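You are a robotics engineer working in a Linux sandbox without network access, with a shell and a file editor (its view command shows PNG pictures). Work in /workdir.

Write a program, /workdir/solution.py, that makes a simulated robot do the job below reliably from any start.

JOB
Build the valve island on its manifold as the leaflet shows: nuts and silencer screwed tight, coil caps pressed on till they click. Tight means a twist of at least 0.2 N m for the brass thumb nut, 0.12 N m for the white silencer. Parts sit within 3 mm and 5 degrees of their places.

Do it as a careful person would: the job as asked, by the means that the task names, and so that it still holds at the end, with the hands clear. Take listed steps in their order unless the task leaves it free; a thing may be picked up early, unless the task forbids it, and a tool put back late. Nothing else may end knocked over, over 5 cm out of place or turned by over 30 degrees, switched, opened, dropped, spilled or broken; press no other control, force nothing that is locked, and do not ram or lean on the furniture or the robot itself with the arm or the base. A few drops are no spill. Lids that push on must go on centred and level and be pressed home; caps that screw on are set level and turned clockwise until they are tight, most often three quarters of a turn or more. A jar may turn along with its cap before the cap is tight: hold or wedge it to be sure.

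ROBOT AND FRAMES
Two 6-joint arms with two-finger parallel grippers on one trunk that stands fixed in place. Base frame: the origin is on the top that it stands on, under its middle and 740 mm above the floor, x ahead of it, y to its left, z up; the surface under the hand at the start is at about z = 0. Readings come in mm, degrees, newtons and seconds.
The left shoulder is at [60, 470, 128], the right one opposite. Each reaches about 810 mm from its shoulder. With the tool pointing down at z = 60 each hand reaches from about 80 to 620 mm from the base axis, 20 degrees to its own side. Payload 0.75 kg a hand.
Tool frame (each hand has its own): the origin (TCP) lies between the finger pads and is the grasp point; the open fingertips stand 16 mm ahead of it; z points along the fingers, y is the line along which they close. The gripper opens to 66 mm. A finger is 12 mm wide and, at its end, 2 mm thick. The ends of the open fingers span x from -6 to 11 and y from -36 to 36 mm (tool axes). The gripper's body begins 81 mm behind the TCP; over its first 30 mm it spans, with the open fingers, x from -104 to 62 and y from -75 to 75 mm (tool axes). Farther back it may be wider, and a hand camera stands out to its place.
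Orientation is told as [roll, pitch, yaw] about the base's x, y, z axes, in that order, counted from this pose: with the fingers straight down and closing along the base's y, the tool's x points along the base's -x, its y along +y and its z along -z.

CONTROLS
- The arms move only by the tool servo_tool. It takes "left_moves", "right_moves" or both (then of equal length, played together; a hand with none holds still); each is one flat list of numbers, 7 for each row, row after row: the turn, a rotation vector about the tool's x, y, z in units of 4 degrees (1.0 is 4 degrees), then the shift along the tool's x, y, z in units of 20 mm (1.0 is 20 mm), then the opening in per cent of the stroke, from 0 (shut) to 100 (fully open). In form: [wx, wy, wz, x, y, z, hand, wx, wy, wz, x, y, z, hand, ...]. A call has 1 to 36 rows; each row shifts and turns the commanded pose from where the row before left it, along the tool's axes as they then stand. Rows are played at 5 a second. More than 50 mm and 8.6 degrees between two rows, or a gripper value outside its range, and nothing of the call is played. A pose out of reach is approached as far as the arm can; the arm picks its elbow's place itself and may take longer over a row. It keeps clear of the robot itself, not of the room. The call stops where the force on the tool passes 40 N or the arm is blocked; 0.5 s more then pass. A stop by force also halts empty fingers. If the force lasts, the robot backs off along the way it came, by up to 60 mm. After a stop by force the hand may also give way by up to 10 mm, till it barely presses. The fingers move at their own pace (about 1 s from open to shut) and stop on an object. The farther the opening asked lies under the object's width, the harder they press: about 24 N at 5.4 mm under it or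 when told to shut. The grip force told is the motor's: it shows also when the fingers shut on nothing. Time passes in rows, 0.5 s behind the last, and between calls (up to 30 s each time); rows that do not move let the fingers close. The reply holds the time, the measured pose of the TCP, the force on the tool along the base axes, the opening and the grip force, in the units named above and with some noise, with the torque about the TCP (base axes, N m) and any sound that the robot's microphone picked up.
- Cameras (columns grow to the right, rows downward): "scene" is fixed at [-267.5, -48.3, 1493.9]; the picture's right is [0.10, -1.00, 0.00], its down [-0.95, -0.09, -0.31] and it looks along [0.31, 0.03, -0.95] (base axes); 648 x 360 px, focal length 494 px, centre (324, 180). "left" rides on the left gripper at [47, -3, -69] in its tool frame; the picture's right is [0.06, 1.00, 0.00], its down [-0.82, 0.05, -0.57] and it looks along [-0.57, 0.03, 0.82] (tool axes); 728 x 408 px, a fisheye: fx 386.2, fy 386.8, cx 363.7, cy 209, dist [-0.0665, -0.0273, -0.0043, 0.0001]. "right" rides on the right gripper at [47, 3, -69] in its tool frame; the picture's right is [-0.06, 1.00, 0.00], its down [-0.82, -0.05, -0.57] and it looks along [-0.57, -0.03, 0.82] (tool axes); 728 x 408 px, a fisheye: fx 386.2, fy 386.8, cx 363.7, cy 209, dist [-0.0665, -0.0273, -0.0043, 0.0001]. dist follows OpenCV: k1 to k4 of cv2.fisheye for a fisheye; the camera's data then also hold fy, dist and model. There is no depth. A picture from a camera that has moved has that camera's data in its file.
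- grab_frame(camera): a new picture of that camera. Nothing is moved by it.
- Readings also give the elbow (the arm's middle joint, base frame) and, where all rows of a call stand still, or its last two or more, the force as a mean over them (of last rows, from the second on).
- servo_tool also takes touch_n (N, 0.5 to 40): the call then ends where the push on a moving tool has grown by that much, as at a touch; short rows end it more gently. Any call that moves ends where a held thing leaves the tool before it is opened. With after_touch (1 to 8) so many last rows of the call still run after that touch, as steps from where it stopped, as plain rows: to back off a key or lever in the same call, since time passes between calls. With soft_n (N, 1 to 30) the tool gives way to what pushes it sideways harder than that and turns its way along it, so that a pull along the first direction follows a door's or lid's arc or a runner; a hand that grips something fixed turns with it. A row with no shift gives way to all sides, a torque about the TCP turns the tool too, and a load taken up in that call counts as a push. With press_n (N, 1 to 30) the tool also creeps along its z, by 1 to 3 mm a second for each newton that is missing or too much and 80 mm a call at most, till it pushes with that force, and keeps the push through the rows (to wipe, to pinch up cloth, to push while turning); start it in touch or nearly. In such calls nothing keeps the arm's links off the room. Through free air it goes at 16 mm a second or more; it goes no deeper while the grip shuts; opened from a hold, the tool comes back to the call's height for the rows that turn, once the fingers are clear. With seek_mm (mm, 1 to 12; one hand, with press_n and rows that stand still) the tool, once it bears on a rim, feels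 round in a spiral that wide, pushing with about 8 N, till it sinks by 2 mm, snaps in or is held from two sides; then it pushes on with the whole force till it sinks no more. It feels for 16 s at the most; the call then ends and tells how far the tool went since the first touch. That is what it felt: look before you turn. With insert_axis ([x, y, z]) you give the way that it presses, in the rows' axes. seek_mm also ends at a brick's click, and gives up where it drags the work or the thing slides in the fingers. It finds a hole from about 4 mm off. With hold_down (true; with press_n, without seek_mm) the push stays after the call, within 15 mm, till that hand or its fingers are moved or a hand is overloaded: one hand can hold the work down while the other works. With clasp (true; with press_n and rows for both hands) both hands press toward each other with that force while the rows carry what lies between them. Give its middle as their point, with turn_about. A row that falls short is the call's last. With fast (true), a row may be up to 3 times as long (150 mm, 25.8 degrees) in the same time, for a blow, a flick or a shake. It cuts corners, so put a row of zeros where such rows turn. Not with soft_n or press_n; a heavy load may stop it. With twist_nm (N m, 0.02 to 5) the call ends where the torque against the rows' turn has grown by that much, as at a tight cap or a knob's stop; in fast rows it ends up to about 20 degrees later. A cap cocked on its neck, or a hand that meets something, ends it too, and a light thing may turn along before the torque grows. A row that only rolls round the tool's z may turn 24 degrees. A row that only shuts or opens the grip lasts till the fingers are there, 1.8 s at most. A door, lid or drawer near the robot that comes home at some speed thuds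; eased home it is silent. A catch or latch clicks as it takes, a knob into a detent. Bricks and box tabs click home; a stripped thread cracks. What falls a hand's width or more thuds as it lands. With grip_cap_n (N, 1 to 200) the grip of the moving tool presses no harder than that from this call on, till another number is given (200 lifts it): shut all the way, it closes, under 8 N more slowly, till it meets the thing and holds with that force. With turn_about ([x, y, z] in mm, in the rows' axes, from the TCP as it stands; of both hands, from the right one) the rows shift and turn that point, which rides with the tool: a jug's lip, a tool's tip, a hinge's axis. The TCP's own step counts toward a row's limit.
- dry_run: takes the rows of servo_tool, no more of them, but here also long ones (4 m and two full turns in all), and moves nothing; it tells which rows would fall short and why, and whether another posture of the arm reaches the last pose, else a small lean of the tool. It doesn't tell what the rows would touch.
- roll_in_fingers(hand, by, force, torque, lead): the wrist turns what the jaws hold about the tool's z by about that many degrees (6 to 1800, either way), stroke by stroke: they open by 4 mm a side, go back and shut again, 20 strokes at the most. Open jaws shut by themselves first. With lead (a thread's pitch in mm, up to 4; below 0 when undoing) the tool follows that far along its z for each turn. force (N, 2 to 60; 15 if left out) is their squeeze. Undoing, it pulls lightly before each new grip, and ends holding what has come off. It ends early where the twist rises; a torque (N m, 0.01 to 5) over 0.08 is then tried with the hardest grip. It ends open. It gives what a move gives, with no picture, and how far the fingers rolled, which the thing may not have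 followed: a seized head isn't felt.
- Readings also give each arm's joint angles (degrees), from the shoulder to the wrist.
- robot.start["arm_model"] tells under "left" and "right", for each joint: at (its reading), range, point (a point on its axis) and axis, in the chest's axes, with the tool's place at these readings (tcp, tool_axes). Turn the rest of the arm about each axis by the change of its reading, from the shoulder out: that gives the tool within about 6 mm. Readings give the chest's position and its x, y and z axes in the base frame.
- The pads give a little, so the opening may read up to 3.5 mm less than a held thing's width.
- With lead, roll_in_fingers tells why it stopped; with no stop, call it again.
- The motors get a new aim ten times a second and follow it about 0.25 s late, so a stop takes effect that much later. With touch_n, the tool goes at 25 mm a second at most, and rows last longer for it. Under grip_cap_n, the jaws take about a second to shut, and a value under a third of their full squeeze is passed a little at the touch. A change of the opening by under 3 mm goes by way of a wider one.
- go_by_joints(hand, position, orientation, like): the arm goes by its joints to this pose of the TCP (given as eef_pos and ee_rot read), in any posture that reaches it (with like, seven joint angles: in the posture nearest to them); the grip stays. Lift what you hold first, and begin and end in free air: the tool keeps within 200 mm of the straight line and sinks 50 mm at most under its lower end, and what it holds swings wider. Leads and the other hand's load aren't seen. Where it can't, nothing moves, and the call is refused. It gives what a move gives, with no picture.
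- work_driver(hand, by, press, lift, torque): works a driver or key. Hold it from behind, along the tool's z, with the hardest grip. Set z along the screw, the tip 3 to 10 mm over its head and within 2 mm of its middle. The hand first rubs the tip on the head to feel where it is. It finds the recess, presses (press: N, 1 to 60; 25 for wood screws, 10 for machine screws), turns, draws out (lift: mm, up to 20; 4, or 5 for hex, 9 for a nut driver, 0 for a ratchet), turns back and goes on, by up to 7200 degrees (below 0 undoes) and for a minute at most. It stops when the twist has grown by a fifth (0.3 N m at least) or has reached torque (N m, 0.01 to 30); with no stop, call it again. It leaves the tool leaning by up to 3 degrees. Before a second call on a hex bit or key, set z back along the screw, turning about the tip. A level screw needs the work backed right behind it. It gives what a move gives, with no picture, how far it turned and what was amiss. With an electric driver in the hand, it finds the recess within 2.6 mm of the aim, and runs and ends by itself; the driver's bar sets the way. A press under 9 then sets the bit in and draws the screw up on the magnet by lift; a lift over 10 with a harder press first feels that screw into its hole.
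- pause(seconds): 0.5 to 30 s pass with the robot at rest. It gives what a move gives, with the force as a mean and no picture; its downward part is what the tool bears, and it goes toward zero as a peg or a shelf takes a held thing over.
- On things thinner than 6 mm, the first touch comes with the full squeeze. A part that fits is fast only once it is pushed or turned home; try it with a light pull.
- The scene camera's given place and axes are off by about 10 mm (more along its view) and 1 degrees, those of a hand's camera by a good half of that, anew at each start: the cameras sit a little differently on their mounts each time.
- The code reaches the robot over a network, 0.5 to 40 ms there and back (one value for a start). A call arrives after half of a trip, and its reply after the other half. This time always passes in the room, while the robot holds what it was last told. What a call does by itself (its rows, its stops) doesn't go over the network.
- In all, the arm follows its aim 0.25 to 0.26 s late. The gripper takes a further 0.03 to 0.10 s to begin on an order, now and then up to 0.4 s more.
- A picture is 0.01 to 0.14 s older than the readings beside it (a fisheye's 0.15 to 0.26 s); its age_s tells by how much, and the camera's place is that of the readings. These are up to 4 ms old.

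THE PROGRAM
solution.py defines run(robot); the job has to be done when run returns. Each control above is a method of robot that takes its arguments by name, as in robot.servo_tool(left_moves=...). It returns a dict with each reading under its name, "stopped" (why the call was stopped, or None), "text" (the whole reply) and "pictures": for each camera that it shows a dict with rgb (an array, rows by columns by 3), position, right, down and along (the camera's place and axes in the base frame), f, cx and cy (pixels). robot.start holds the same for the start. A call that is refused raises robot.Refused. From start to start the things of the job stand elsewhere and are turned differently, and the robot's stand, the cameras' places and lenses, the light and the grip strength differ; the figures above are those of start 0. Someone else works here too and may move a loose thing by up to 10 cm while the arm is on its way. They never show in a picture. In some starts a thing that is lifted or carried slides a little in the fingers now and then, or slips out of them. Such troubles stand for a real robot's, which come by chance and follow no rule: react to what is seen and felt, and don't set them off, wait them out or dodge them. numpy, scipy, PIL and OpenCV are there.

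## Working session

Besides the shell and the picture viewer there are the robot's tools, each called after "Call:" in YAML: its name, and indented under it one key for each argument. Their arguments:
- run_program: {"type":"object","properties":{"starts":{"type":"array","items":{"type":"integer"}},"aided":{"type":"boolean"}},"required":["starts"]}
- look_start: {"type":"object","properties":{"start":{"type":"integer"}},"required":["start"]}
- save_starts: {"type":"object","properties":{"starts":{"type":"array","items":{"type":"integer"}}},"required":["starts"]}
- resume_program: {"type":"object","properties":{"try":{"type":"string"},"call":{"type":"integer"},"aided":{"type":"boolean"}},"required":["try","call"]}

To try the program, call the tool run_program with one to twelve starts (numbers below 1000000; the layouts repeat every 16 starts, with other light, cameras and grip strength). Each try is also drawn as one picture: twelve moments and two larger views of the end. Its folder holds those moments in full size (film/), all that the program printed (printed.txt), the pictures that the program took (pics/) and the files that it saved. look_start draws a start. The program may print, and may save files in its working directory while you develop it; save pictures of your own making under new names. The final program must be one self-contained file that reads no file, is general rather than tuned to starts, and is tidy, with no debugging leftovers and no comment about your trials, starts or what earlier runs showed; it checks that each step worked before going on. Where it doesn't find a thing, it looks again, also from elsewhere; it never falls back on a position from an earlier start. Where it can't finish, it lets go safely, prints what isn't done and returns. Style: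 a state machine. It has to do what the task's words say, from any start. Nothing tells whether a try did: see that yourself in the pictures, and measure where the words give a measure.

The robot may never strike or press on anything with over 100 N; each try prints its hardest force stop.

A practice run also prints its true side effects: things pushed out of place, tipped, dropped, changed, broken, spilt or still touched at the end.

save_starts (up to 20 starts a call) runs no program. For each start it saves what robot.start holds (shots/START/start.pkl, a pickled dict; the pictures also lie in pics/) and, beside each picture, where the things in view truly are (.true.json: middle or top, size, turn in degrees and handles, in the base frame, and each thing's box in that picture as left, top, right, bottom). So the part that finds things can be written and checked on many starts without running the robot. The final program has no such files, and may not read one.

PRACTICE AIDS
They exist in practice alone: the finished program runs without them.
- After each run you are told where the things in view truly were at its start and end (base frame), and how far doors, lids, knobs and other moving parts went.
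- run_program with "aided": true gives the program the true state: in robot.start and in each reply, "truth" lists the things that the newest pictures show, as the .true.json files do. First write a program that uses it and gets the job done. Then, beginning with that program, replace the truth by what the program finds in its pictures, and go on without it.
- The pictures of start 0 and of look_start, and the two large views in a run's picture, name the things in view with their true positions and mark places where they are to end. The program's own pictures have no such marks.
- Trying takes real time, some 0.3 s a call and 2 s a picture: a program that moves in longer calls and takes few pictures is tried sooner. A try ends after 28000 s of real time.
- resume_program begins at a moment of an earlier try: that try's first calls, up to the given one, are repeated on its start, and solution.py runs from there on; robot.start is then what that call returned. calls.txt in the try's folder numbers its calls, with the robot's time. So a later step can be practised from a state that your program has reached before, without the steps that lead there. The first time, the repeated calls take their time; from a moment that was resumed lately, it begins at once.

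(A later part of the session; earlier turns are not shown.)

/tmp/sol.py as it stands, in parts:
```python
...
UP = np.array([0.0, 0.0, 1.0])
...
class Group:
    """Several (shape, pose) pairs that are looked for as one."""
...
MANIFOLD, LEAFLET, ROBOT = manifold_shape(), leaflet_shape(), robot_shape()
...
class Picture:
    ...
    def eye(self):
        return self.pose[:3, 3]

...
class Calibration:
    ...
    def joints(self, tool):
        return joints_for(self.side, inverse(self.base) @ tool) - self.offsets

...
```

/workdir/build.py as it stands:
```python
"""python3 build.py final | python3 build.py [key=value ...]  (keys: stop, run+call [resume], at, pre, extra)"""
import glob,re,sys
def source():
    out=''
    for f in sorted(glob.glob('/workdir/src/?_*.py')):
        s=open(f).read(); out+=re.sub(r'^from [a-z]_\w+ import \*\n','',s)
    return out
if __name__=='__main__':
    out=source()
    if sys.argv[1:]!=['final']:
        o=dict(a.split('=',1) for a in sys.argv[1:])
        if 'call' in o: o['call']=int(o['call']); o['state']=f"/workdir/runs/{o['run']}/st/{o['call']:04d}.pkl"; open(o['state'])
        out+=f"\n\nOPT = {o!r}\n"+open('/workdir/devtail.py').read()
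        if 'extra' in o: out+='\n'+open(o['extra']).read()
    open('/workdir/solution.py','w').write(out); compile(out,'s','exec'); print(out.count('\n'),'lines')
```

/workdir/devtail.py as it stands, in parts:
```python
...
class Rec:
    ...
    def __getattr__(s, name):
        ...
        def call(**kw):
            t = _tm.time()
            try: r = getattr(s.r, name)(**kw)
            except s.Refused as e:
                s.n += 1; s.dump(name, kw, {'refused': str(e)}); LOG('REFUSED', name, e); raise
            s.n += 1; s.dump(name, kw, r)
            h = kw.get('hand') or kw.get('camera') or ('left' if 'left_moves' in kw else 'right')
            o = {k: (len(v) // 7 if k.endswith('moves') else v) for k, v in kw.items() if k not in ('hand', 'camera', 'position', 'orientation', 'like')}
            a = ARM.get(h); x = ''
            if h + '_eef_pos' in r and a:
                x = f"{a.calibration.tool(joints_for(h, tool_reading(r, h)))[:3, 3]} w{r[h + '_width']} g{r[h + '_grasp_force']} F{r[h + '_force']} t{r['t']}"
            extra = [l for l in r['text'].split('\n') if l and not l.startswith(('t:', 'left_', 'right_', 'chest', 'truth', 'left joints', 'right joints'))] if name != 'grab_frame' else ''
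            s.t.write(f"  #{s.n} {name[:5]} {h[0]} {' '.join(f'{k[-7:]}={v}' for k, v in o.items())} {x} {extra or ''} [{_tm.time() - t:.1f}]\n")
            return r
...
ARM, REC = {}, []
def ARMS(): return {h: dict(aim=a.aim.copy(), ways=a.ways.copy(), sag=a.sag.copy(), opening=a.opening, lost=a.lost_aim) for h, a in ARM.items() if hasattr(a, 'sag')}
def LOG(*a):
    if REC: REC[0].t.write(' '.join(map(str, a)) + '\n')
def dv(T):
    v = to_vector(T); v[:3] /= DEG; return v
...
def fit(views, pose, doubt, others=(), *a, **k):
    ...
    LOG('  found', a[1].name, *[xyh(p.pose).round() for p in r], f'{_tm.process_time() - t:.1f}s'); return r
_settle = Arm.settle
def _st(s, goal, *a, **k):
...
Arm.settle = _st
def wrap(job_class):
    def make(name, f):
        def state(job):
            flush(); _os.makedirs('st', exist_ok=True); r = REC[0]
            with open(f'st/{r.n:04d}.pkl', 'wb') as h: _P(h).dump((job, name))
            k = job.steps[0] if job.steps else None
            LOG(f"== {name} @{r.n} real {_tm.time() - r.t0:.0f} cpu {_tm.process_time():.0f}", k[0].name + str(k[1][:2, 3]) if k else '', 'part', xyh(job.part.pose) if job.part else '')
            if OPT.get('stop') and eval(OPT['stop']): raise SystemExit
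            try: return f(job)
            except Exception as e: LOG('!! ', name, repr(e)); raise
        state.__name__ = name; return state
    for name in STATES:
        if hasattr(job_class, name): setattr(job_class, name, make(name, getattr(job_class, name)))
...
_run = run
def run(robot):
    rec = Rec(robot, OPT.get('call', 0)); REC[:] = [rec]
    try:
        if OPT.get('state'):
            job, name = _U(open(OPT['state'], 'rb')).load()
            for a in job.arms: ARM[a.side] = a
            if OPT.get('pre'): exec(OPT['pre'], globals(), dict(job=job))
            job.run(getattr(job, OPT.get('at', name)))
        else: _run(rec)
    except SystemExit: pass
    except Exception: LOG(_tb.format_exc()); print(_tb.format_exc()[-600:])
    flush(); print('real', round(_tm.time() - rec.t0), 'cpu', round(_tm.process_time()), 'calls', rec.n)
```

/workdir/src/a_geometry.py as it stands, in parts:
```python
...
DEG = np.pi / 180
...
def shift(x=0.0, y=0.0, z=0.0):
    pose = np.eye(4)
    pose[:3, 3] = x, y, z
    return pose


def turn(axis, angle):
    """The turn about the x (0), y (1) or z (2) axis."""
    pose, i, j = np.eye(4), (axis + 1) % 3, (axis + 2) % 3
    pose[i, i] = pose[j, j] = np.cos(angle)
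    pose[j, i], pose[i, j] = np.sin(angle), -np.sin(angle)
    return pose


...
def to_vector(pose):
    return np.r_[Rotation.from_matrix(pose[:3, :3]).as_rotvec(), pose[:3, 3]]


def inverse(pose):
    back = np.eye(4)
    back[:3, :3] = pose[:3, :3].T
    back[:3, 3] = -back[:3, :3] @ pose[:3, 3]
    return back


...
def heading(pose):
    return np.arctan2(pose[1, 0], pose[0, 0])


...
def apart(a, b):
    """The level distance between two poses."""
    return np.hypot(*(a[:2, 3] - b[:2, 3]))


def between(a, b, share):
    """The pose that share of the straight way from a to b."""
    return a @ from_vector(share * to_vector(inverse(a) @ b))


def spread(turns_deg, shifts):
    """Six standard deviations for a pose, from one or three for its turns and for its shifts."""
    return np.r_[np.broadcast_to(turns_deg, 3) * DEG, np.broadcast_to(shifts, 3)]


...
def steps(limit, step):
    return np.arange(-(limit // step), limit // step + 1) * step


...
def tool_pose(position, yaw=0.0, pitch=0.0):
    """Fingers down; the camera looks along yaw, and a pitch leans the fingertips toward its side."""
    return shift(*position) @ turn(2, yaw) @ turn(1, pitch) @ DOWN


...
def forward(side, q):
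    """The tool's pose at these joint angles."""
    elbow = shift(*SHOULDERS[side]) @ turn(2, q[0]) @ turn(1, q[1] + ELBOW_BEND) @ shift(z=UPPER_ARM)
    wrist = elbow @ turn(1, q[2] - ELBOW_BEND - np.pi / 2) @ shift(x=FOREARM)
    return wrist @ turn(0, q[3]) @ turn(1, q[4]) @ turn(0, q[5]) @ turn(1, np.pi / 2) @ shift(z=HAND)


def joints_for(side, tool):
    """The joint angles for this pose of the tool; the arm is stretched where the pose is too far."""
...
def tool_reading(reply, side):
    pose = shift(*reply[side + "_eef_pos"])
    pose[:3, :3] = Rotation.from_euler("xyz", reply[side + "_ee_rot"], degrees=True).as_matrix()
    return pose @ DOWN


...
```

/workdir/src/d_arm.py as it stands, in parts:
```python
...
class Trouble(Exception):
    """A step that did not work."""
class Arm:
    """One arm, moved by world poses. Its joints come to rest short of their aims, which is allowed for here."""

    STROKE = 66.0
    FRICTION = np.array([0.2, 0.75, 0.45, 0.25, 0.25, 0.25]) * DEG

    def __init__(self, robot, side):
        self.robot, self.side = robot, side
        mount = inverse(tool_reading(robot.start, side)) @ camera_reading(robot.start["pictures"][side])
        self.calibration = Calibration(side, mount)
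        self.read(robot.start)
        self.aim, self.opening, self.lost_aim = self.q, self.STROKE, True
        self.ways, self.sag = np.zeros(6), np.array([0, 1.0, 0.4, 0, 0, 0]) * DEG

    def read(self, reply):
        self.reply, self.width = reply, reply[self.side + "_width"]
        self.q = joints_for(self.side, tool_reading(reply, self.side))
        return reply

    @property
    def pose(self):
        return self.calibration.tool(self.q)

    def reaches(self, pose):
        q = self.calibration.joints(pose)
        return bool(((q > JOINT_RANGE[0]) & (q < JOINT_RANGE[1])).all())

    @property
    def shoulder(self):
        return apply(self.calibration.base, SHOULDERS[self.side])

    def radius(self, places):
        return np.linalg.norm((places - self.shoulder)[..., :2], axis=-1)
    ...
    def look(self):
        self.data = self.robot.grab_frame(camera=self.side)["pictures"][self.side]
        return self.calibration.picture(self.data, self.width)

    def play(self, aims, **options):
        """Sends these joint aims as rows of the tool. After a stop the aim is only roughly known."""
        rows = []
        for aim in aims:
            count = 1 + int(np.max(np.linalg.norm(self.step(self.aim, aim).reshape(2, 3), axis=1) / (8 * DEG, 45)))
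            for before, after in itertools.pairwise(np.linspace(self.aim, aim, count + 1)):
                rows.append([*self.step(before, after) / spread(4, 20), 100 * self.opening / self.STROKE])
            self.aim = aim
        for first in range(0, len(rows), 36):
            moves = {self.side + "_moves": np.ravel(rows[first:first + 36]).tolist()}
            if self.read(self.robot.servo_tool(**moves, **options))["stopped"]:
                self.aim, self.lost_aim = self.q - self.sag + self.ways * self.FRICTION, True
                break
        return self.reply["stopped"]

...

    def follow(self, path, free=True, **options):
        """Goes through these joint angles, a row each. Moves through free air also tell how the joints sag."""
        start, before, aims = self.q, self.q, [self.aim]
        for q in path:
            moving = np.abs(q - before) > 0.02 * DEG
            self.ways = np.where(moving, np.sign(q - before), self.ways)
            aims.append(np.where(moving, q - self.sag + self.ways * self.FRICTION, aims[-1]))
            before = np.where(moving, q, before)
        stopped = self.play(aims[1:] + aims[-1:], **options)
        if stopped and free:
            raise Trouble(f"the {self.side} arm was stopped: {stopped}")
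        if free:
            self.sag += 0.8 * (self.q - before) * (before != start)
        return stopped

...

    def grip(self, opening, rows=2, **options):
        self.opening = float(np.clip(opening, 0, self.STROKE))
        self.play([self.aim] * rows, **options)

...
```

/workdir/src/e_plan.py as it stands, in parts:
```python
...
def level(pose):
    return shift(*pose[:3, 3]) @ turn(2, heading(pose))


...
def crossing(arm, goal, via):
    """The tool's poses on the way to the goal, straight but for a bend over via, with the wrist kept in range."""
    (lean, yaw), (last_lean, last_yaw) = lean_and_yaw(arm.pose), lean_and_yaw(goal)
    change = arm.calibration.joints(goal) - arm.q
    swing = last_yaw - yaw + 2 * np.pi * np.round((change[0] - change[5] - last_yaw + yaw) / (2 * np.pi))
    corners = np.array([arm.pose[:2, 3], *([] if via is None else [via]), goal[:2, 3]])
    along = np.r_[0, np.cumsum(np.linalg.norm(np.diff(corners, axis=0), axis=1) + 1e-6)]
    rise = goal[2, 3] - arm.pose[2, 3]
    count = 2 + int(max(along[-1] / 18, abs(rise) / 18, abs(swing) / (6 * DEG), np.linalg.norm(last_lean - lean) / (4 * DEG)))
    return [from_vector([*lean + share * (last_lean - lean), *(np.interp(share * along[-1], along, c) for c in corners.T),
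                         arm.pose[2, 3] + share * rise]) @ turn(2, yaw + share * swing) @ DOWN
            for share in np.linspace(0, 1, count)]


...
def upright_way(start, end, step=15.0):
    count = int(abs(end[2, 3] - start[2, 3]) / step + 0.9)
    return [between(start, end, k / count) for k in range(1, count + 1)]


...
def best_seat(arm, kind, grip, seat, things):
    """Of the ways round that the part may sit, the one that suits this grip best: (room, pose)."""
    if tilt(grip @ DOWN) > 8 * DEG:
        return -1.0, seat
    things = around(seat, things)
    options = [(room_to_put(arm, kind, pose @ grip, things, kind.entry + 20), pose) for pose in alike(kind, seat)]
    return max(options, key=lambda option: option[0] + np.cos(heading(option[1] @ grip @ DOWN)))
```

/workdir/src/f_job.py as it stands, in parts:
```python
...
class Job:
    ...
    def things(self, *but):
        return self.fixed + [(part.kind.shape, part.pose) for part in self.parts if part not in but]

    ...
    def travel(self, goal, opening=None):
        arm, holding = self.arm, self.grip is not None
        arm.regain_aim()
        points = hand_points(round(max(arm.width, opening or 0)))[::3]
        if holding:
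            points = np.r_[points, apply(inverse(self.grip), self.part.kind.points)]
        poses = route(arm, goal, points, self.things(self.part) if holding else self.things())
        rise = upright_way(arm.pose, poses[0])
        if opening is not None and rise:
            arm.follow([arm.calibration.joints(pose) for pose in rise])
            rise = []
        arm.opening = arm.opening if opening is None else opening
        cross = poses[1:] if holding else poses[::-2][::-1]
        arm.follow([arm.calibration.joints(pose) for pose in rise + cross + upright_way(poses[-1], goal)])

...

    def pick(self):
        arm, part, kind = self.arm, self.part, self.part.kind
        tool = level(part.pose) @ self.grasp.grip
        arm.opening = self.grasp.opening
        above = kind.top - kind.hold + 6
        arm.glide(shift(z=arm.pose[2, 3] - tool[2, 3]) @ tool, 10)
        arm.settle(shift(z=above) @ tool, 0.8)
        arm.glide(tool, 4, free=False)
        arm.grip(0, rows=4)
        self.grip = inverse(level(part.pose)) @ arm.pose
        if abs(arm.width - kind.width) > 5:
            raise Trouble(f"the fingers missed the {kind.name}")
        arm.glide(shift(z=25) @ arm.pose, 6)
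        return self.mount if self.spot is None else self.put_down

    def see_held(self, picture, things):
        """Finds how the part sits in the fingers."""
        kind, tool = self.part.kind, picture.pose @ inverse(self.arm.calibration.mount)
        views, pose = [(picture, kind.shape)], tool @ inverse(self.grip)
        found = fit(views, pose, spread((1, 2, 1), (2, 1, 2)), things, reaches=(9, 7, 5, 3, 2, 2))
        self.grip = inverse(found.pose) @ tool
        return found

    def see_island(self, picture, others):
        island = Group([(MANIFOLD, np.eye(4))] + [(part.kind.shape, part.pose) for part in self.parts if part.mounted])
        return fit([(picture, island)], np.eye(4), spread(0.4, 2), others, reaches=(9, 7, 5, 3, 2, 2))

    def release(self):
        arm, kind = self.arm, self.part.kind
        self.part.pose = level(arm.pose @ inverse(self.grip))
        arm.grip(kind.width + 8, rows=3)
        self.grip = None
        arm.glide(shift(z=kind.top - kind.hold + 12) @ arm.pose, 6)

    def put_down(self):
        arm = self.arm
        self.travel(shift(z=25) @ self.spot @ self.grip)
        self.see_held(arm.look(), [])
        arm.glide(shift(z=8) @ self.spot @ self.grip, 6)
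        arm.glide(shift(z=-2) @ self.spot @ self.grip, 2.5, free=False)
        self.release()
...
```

View /workdir/v/a.png

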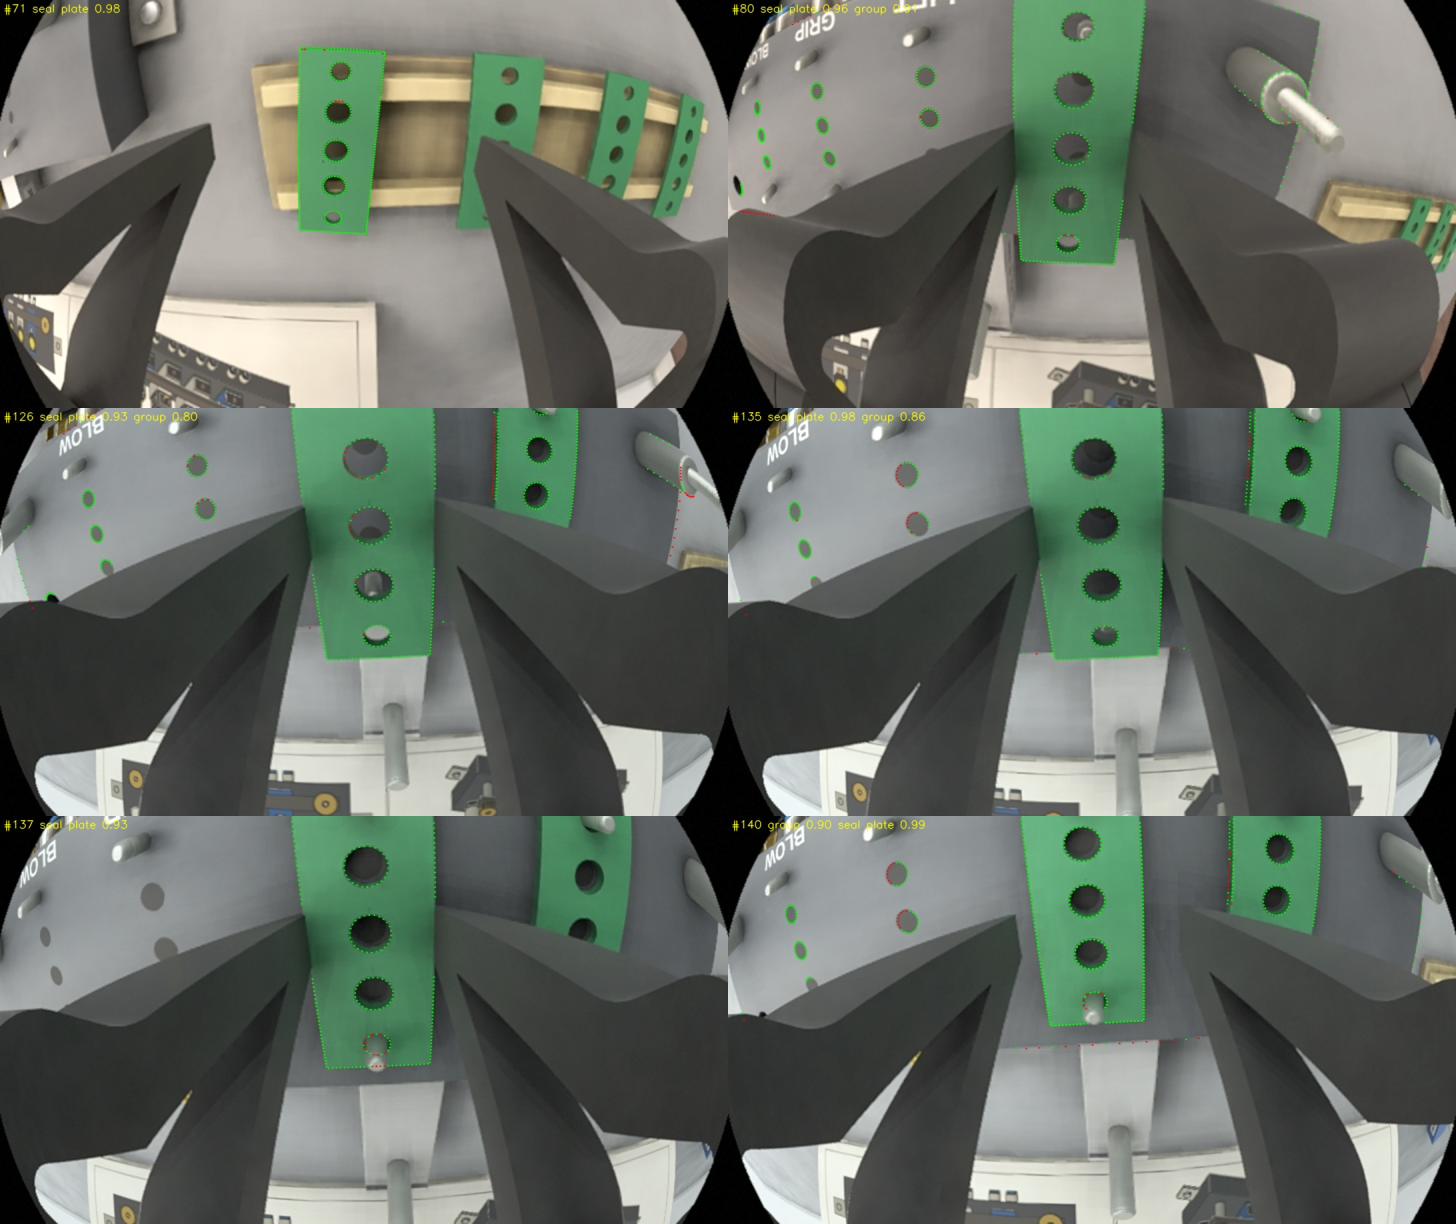

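```bash
cd /workdir; python3 - <<'E'
p='/workdir/src/d_arm.py'; s=open(p).read()
s=s.replace("FRICTION = np.array([0.2, 0.75, 0.45, 0.25, 0.25, 0.25]) * DEG","FRICTION = np.array([0.1, 0.8, 0.35, 0.12, 0.15, 0.15]) * DEG")
s=s.replace("self.aim, self.opening, self.lost_aim = self.q, self.STROKE, True","self.aim, self.goal, self.opening, self.lost_aim = self.q, self.q, self.STROKE, True")
s=s.replace("np.array([0, 1.0, 0.4, 0, 0, 0]) * DEG","np.array([0, 1.05, 0.55, 0, -0.1, 0]) * DEG")
s=s.replace("self.aim, self.lost_aim = self.q - self.sag + self.ways * self.FRICTION, True","self.aim, self.goal, self.lost_aim = self.q - self.sag + self.ways * self.FRICTION, self.q, True")
a=s.index("    def follow("); b=s.index("    def grip(")
s=s[:a]+'''    def follow(self, path, learn=0.0, **options):
        """Goes through these joint angles, a row each. A move that ends in free air can learn how the joints sag."""
        start, aims = self.goal, [self.aim]
        for q in path:
            moving = np.abs(q - self.goal) > 0.04 * DEG
            self.ways = np.where(moving, np.sign(q - self.goal), self.ways)
            self.goal = np.where(moving, q, self.goal)
            aims.append(np.where(moving, q - self.sag + self.ways * self.FRICTION, aims[-1]))
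        stopped = self.play(aims[1:] + aims[-1:], **options)
        if stopped and learn:
            raise Trouble(f"the {self.side} arm was stopped: {stopped}")
        self.sag = self.sag + learn * (self.q - self.goal) * (self.goal != start)
        return stopped

    def glide(self, goal, step=5.0, **options):
        """Goes straight to a pose nearby, by step a row."""
        start = self.meant
        count = 1 + int(np.max(np.linalg.norm(to_vector(inverse(start) @ goal).reshape(2, 3), axis=1) / (step * DEG, step)))
        return self.follow([self.calibration.joints(between(start, goal, k / count)) for k in range(1, count + 1)], **options)

    def land(self, goal, tolerance, tries=4):
        """Comes down on the goal till it is that near sideways; every joint arrives the same way each time."""
        swing = np.array([0.45, 0, 0, -1.0, 0, 1.0]) * DEG
        for count in range(tries):
            path = [self.calibration.joints(shift(z=height) @ goal) - share * swing
                    for height, share in ((13, 1), (13, 1), (10, 0.6), (7, 0.25), (4.5, 0), (2, 0), (0, 0))]
            rows = 1 + int(np.linalg.norm(self.meant[:3, 3] - goal[:3, 3] - 13 * UP) / 12)
            self.follow([*np.linspace(self.goal, path[0], rows + 1)[1:-1], *path], learn=0.6)
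            if apart(self.pose, goal) < tolerance:
                return

    def relax(self):
        """Takes the load off what the tool touches."""
        self.goal, self.ways = self.q, np.zeros(6)
        self.play([self.q - self.sag])

'''+s[b:]
s=s.replace('''    def reaches(self''','''    @property
    def meant(self):
        """Where the tool was last sent."""
        return self.calibration.tool(self.goal)

    def reaches(self''')
open(p,'w').write(s)

p='/workdir/src/e_plan.py'; s=open(p).read()
s=s.replace("arm.pose","arm.meant").replace("arm.calibration.joints(goal) - arm.q","arm.calibration.joints(goal) - arm.goal")
open(p,'w').write(s)

p='/workdir/src/f_job.py'; s=open(p).read()
s=s.replace("rise = upright_way(arm.pose, poses[0])","rise = upright_way(arm.meant, poses[0])")
s=s.replace("upright_way(poses[-1], goal)])","upright_way(poses[-1], goal)], learn=0.5)")
a=s.index("    def pick("); b=s.index("def run(robot)")
s=s[:a]+'''    def pick(self):
        arm, part, kind = self.arm, self.part, self.part.kind
        tool = level(part.pose) @ self.grasp.grip
        arm.opening = self.grasp.opening
        arm.glide(shift(z=arm.meant[2, 3] - tool[2, 3]) @ tool, 12)
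        arm.land(shift(z=kind.top - kind.hold + 5) @ tool, 1.2, tries=3)
        arm.glide(tool, 4)
        arm.grip(0, rows=4)
        self.grip = inverse(level(part.pose)) @ arm.pose
        if abs(arm.width - kind.width) > 5:
            raise Trouble(f"the fingers missed the {kind.name}")
        arm.glide(shift(z=25) @ arm.meant, 6)
        return self.mount if self.spot is None else self.put_down

    def see_held(self, picture, things):
        """Finds how the part sits in the fingers."""
        kind, tool = self.part.kind, picture.pose @ inverse(self.arm.calibration.mount)
        views, pose = [(picture, kind.shape)], tool @ inverse(self.grip)
        found = fit(views, pose, spread((1, 2, 1), (2, 1, 2)), things, reaches=(9, 7, 5, 3, 2, 2))
        self.grip = inverse(found.pose) @ tool
        return found

    def see_island(self, picture, others):
        island = Group([(MANIFOLD, np.eye(4))] + [(part.kind.shape, part.pose) for part in self.parts if part.mounted])
        return fit([(picture, island)], np.eye(4), spread(0.1, (0.5, 0.5, 0.3)), others, reaches=(5, 4, 3, 2, 2))

    def release(self):
        arm, kind = self.arm, self.part.kind
        arm.relax()
        self.part.pose = level(arm.pose @ inverse(self.grip))
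        arm.grip(kind.width + 8, rows=3)
        self.grip = None
        arm.glide(shift(z=kind.top - kind.hold + 12) @ arm.meant, 6)

    def put_down(self):
        arm = self.arm
        self.travel(shift(z=25) @ self.spot @ self.grip)
        self.see_held(arm.look(), [])
        arm.glide(shift(z=-1) @ self.spot @ self.grip, 4)
        self.release()
        self.part.pose[2, 3] = 0
        return self.choose

    def lower(self, goal):
        """Goes down to the goal in stages, as far as nothing is in the way; tells how far above it that is."""
        arm = self.arm
        for height in [*np.arange(arm.meant[2, 3] - goal[2, 3] - 7, 0, -7), -2]:
            arm.glide(shift(z=height) @ goal, 3.6)
            if arm.pose[2, 3] - goal[2, 3] - height > 3.5:
                break
        return arm.pose[2, 3] - goal[2, 3]

    def mount(self):
        arm, part, (kind, seat) = self.arm, self.part, self.steps[0]
        seat = best_seat(arm, kind, self.grip, seat, self.things(part))[1]
        self.travel(shift(z=kind.entry + 16) @ seat @ self.grip)
        for _ in range(3):
            picture = arm.look()
            held = self.see_held(picture, [])
            island = self.see_island(picture, [(kind.shape, held.pose)])
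            goal = island.pose @ seat @ self.grip
            arm.land(shift(z=kind.entry + 2.5) @ goal, 0.7)
            if self.lower(goal) < 4:
                break
            self.see_held(arm.look(), [])
            arm.glide(shift(z=kind.entry + 10) @ goal)
        else:
            raise Trouble(f"the {kind.name} does not go on")
        self.see_held(arm.look(), [])
        self.release()
        picture = arm.look()
        island = self.see_island(picture, [(kind.shape, seat)])
        found = fit([(picture, kind.shape)], island.pose @ seat, spread(1, 1), self.things(part))
        part.pose, part.mounted = shift(*(inverse(island.pose) @ found.pose)[:2, 3], seat[2, 3]) @ turn(2, heading(found.pose)), True
        self.steps.pop(0)
        return self.choose


'''+s[b:]
open(p,'w').write(s)
s=open('devtail.py').read()
a=s.index("_settle = Arm.settle"); b=s.index("def wrap(")
s=s[:a]+'''_settle = Arm.land
def _st(s, goal, *a, **k):
    r = _settle(s, goal, *a, **k); LOG('    landed', goal[:3, 3], dv(inverse(goal) @ s.pose), 'sag', s.sag / DEG); return r
Arm.land = _st
'''+s[b:]
s=s.replace("dict(aim=a.aim.copy(),","dict(aim=a.aim.copy(), goal=a.goal.copy(),")
s=s.replace("""x = f"{a.calibration.tool(joints_for(h, tool_reading(r, h)))[:3, 3]} w""","""T = a.calibration.tool(joints_for(h, tool_reading(r, h))); x = f"{T[:3, 3].round(1)} e{(T - a.meant)[:3, 3].round(1)} w""")
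s=s.replace("for a in job.arms: ARM[a.side] = a\n","for a in job.arms:\n                ARM[a.side] = a\n                if not hasattr(a, 'goal'): a.goal = a.q\n")
open('devtail.py','w').write(s)
E
python3 - <<'E'
import sys; sys.path.insert(0,'/workdir/src')
from a_geometry import *
for p in ((370,17,60),(250,200,30)):
    T=tool_pose(p); q=joints_for('left',T)
    print(np.round(forward('left',q+np.array([.45,0,0,0,0,0])*DEG)[:3,3]-p,1),np.round(forward('left',q+np.array([0,0,0,1,0,0])*DEG)[:3,3]-p,1))
E
python3 build.py stop="len(job.steps)<=12" run=012_start1 call=140
```

```text
[ 3.5  2.4 -0. ] [2.9 1.9 0. ]
[ 2.1  1.5 -0. ] [2.2 1.5 0. ]
1453 lines
```

```bash
cd /workdir; head -3 runs/012_start1/calls.txt; tail -2 runs/012_start1/calls.txt; wc -l runs/012_start1/calls.txt
```

```text
1 0.8 s go_by_joints
2 3.9 s servo_tool
3 5.1 s servo_tool
139 225.7 s servo_tool
140 225.7 s grab_frame
140 runs/012_start1/calls.txt
```

Call:
resume_program:
  try: "012_start1"
  call: 140
  aided: true

```text
start 1: the program ran to its end; ended at 433 s after 111 calls; force stops 0; side effects: none; picture: runs/013_start1/film.png
truly, at the start (base frame, mm): green seal plate middle [430.0, 339.0, 16.0], turned -90.0 degrees; blue valve middle [264.0, 356.0, 32.0], turned 154.0 degrees; black coil middle [277.0, -204.0, 15.0], turned 93.0 degrees; green seal plate middle [430.0, 283.0, 16.0], turned -90.0 degrees; silver valve middle [266.0, 248.0, 32.0], turned -13.0 degrees; black coil middle [302.0, -155.0, 15.0], turned 81.0 degrees; green seal plate middle [430.0, 227.0, 16.0], turned -90.0 degrees; silver valve middle [451.0, -25.0, 32.0], turned -92.0 degrees; black coil middle [204.0, -296.0, 15.0], turned 175.0 degrees; green seal plate middle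 [429.0, 169.0, 16.0], turned -96.0 degrees; blue valve middle [551.0, 291.0, 32.0], turned 122.0 degrees; black coil middle [260.0, -390.0, 15.0], turned -68.0 degrees; clamp bar middle [213.0, -17.0, 4.0], turned -91.0 degrees; yellow coil cap middle [121.0, 7.0, 7.0], turned 137.0 degrees; yellow coil cap middle [164.0, -101.0, 7.0], turned -174.0 degrees; yellow coil cap middle [387.0, -354.0, 7.0], turned 4.0 degrees
truly, at the end (base frame, mm): blue valve middle [264.0, 356.0, 32.0], turned 154.0 degrees; black coil middle [277.0, -204.0, 15.0], turned 93.0 degrees; silver valve middle [234.0, 158.0, 32.0], turned -23.0 degrees; black coil middle [302.0, -155.0, 15.0], turned 81.0 degrees; green seal plate middle [371.0, -30.0, 34.0], turned -90.0 degrees; silver valve middle [451.0, -25.0, 32.0], turned -92.0 degrees; black coil middle [204.0, -296.0, 15.0], turned 175.0 degrees; blue valve middle [371.0, 21.0, 66.0], turned -90.0 degrees; black coil middle [260.0, -390.0, 15.0], turned -68.0 degrees; clamp bar middle [213.0, -17.0, 4.0], turned -91.0 degrees; yellow coil cap middle [121.0, 7.0, 7.0], turned 137.0 degrees; yellow coil cap middle [164.0, -101.0, 7.0], turned -174.0 degrees; yellow coil cap middle [387.0, -354.0, 7.0], turned 4.0 degrees; yellow coil cap middle [462.0, -248.0, 7.0], turned -168.0 degrees; brass thumb nut middle [438.0, -97.0, 8.0], turned -41.0 degrees; white silencer middle [340.0, -218.0, 26.0], turned 45.0 degrees
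.spot @ self.grip)
    ~~~~~~~~~~~^^^^^^^^^^^^^^^^^^^^^^^^^^^^^^^^^^^^^
  File "solution.py", line 1108, in travel
    arm.follow([arm.calibration.joints(pose) for pose in rise + cross + upright_way(poses[-1], goal)], learn=0.5)
    ~~~~~~~~~~^^^^^^^^^^^^^^^^^^^^^^^^^^^^^^^^^^^^^^^^^^^^^^^^^^^^^^^^^^^^^^^^^^^^^^^^^^^^^^^^^^^^^^^^^^^^^^^^^^^
  File "solution.py", line 862, in follow
    raise Trouble(f"the {self.side} arm was stopped: {stopped}")
<run_path>.Trouble: the left arm was stopped: stopped in row 12 (left hand): the held thing left the tool; the commanded pose is now the measured one

real 164 cpu 13 calls 251
```

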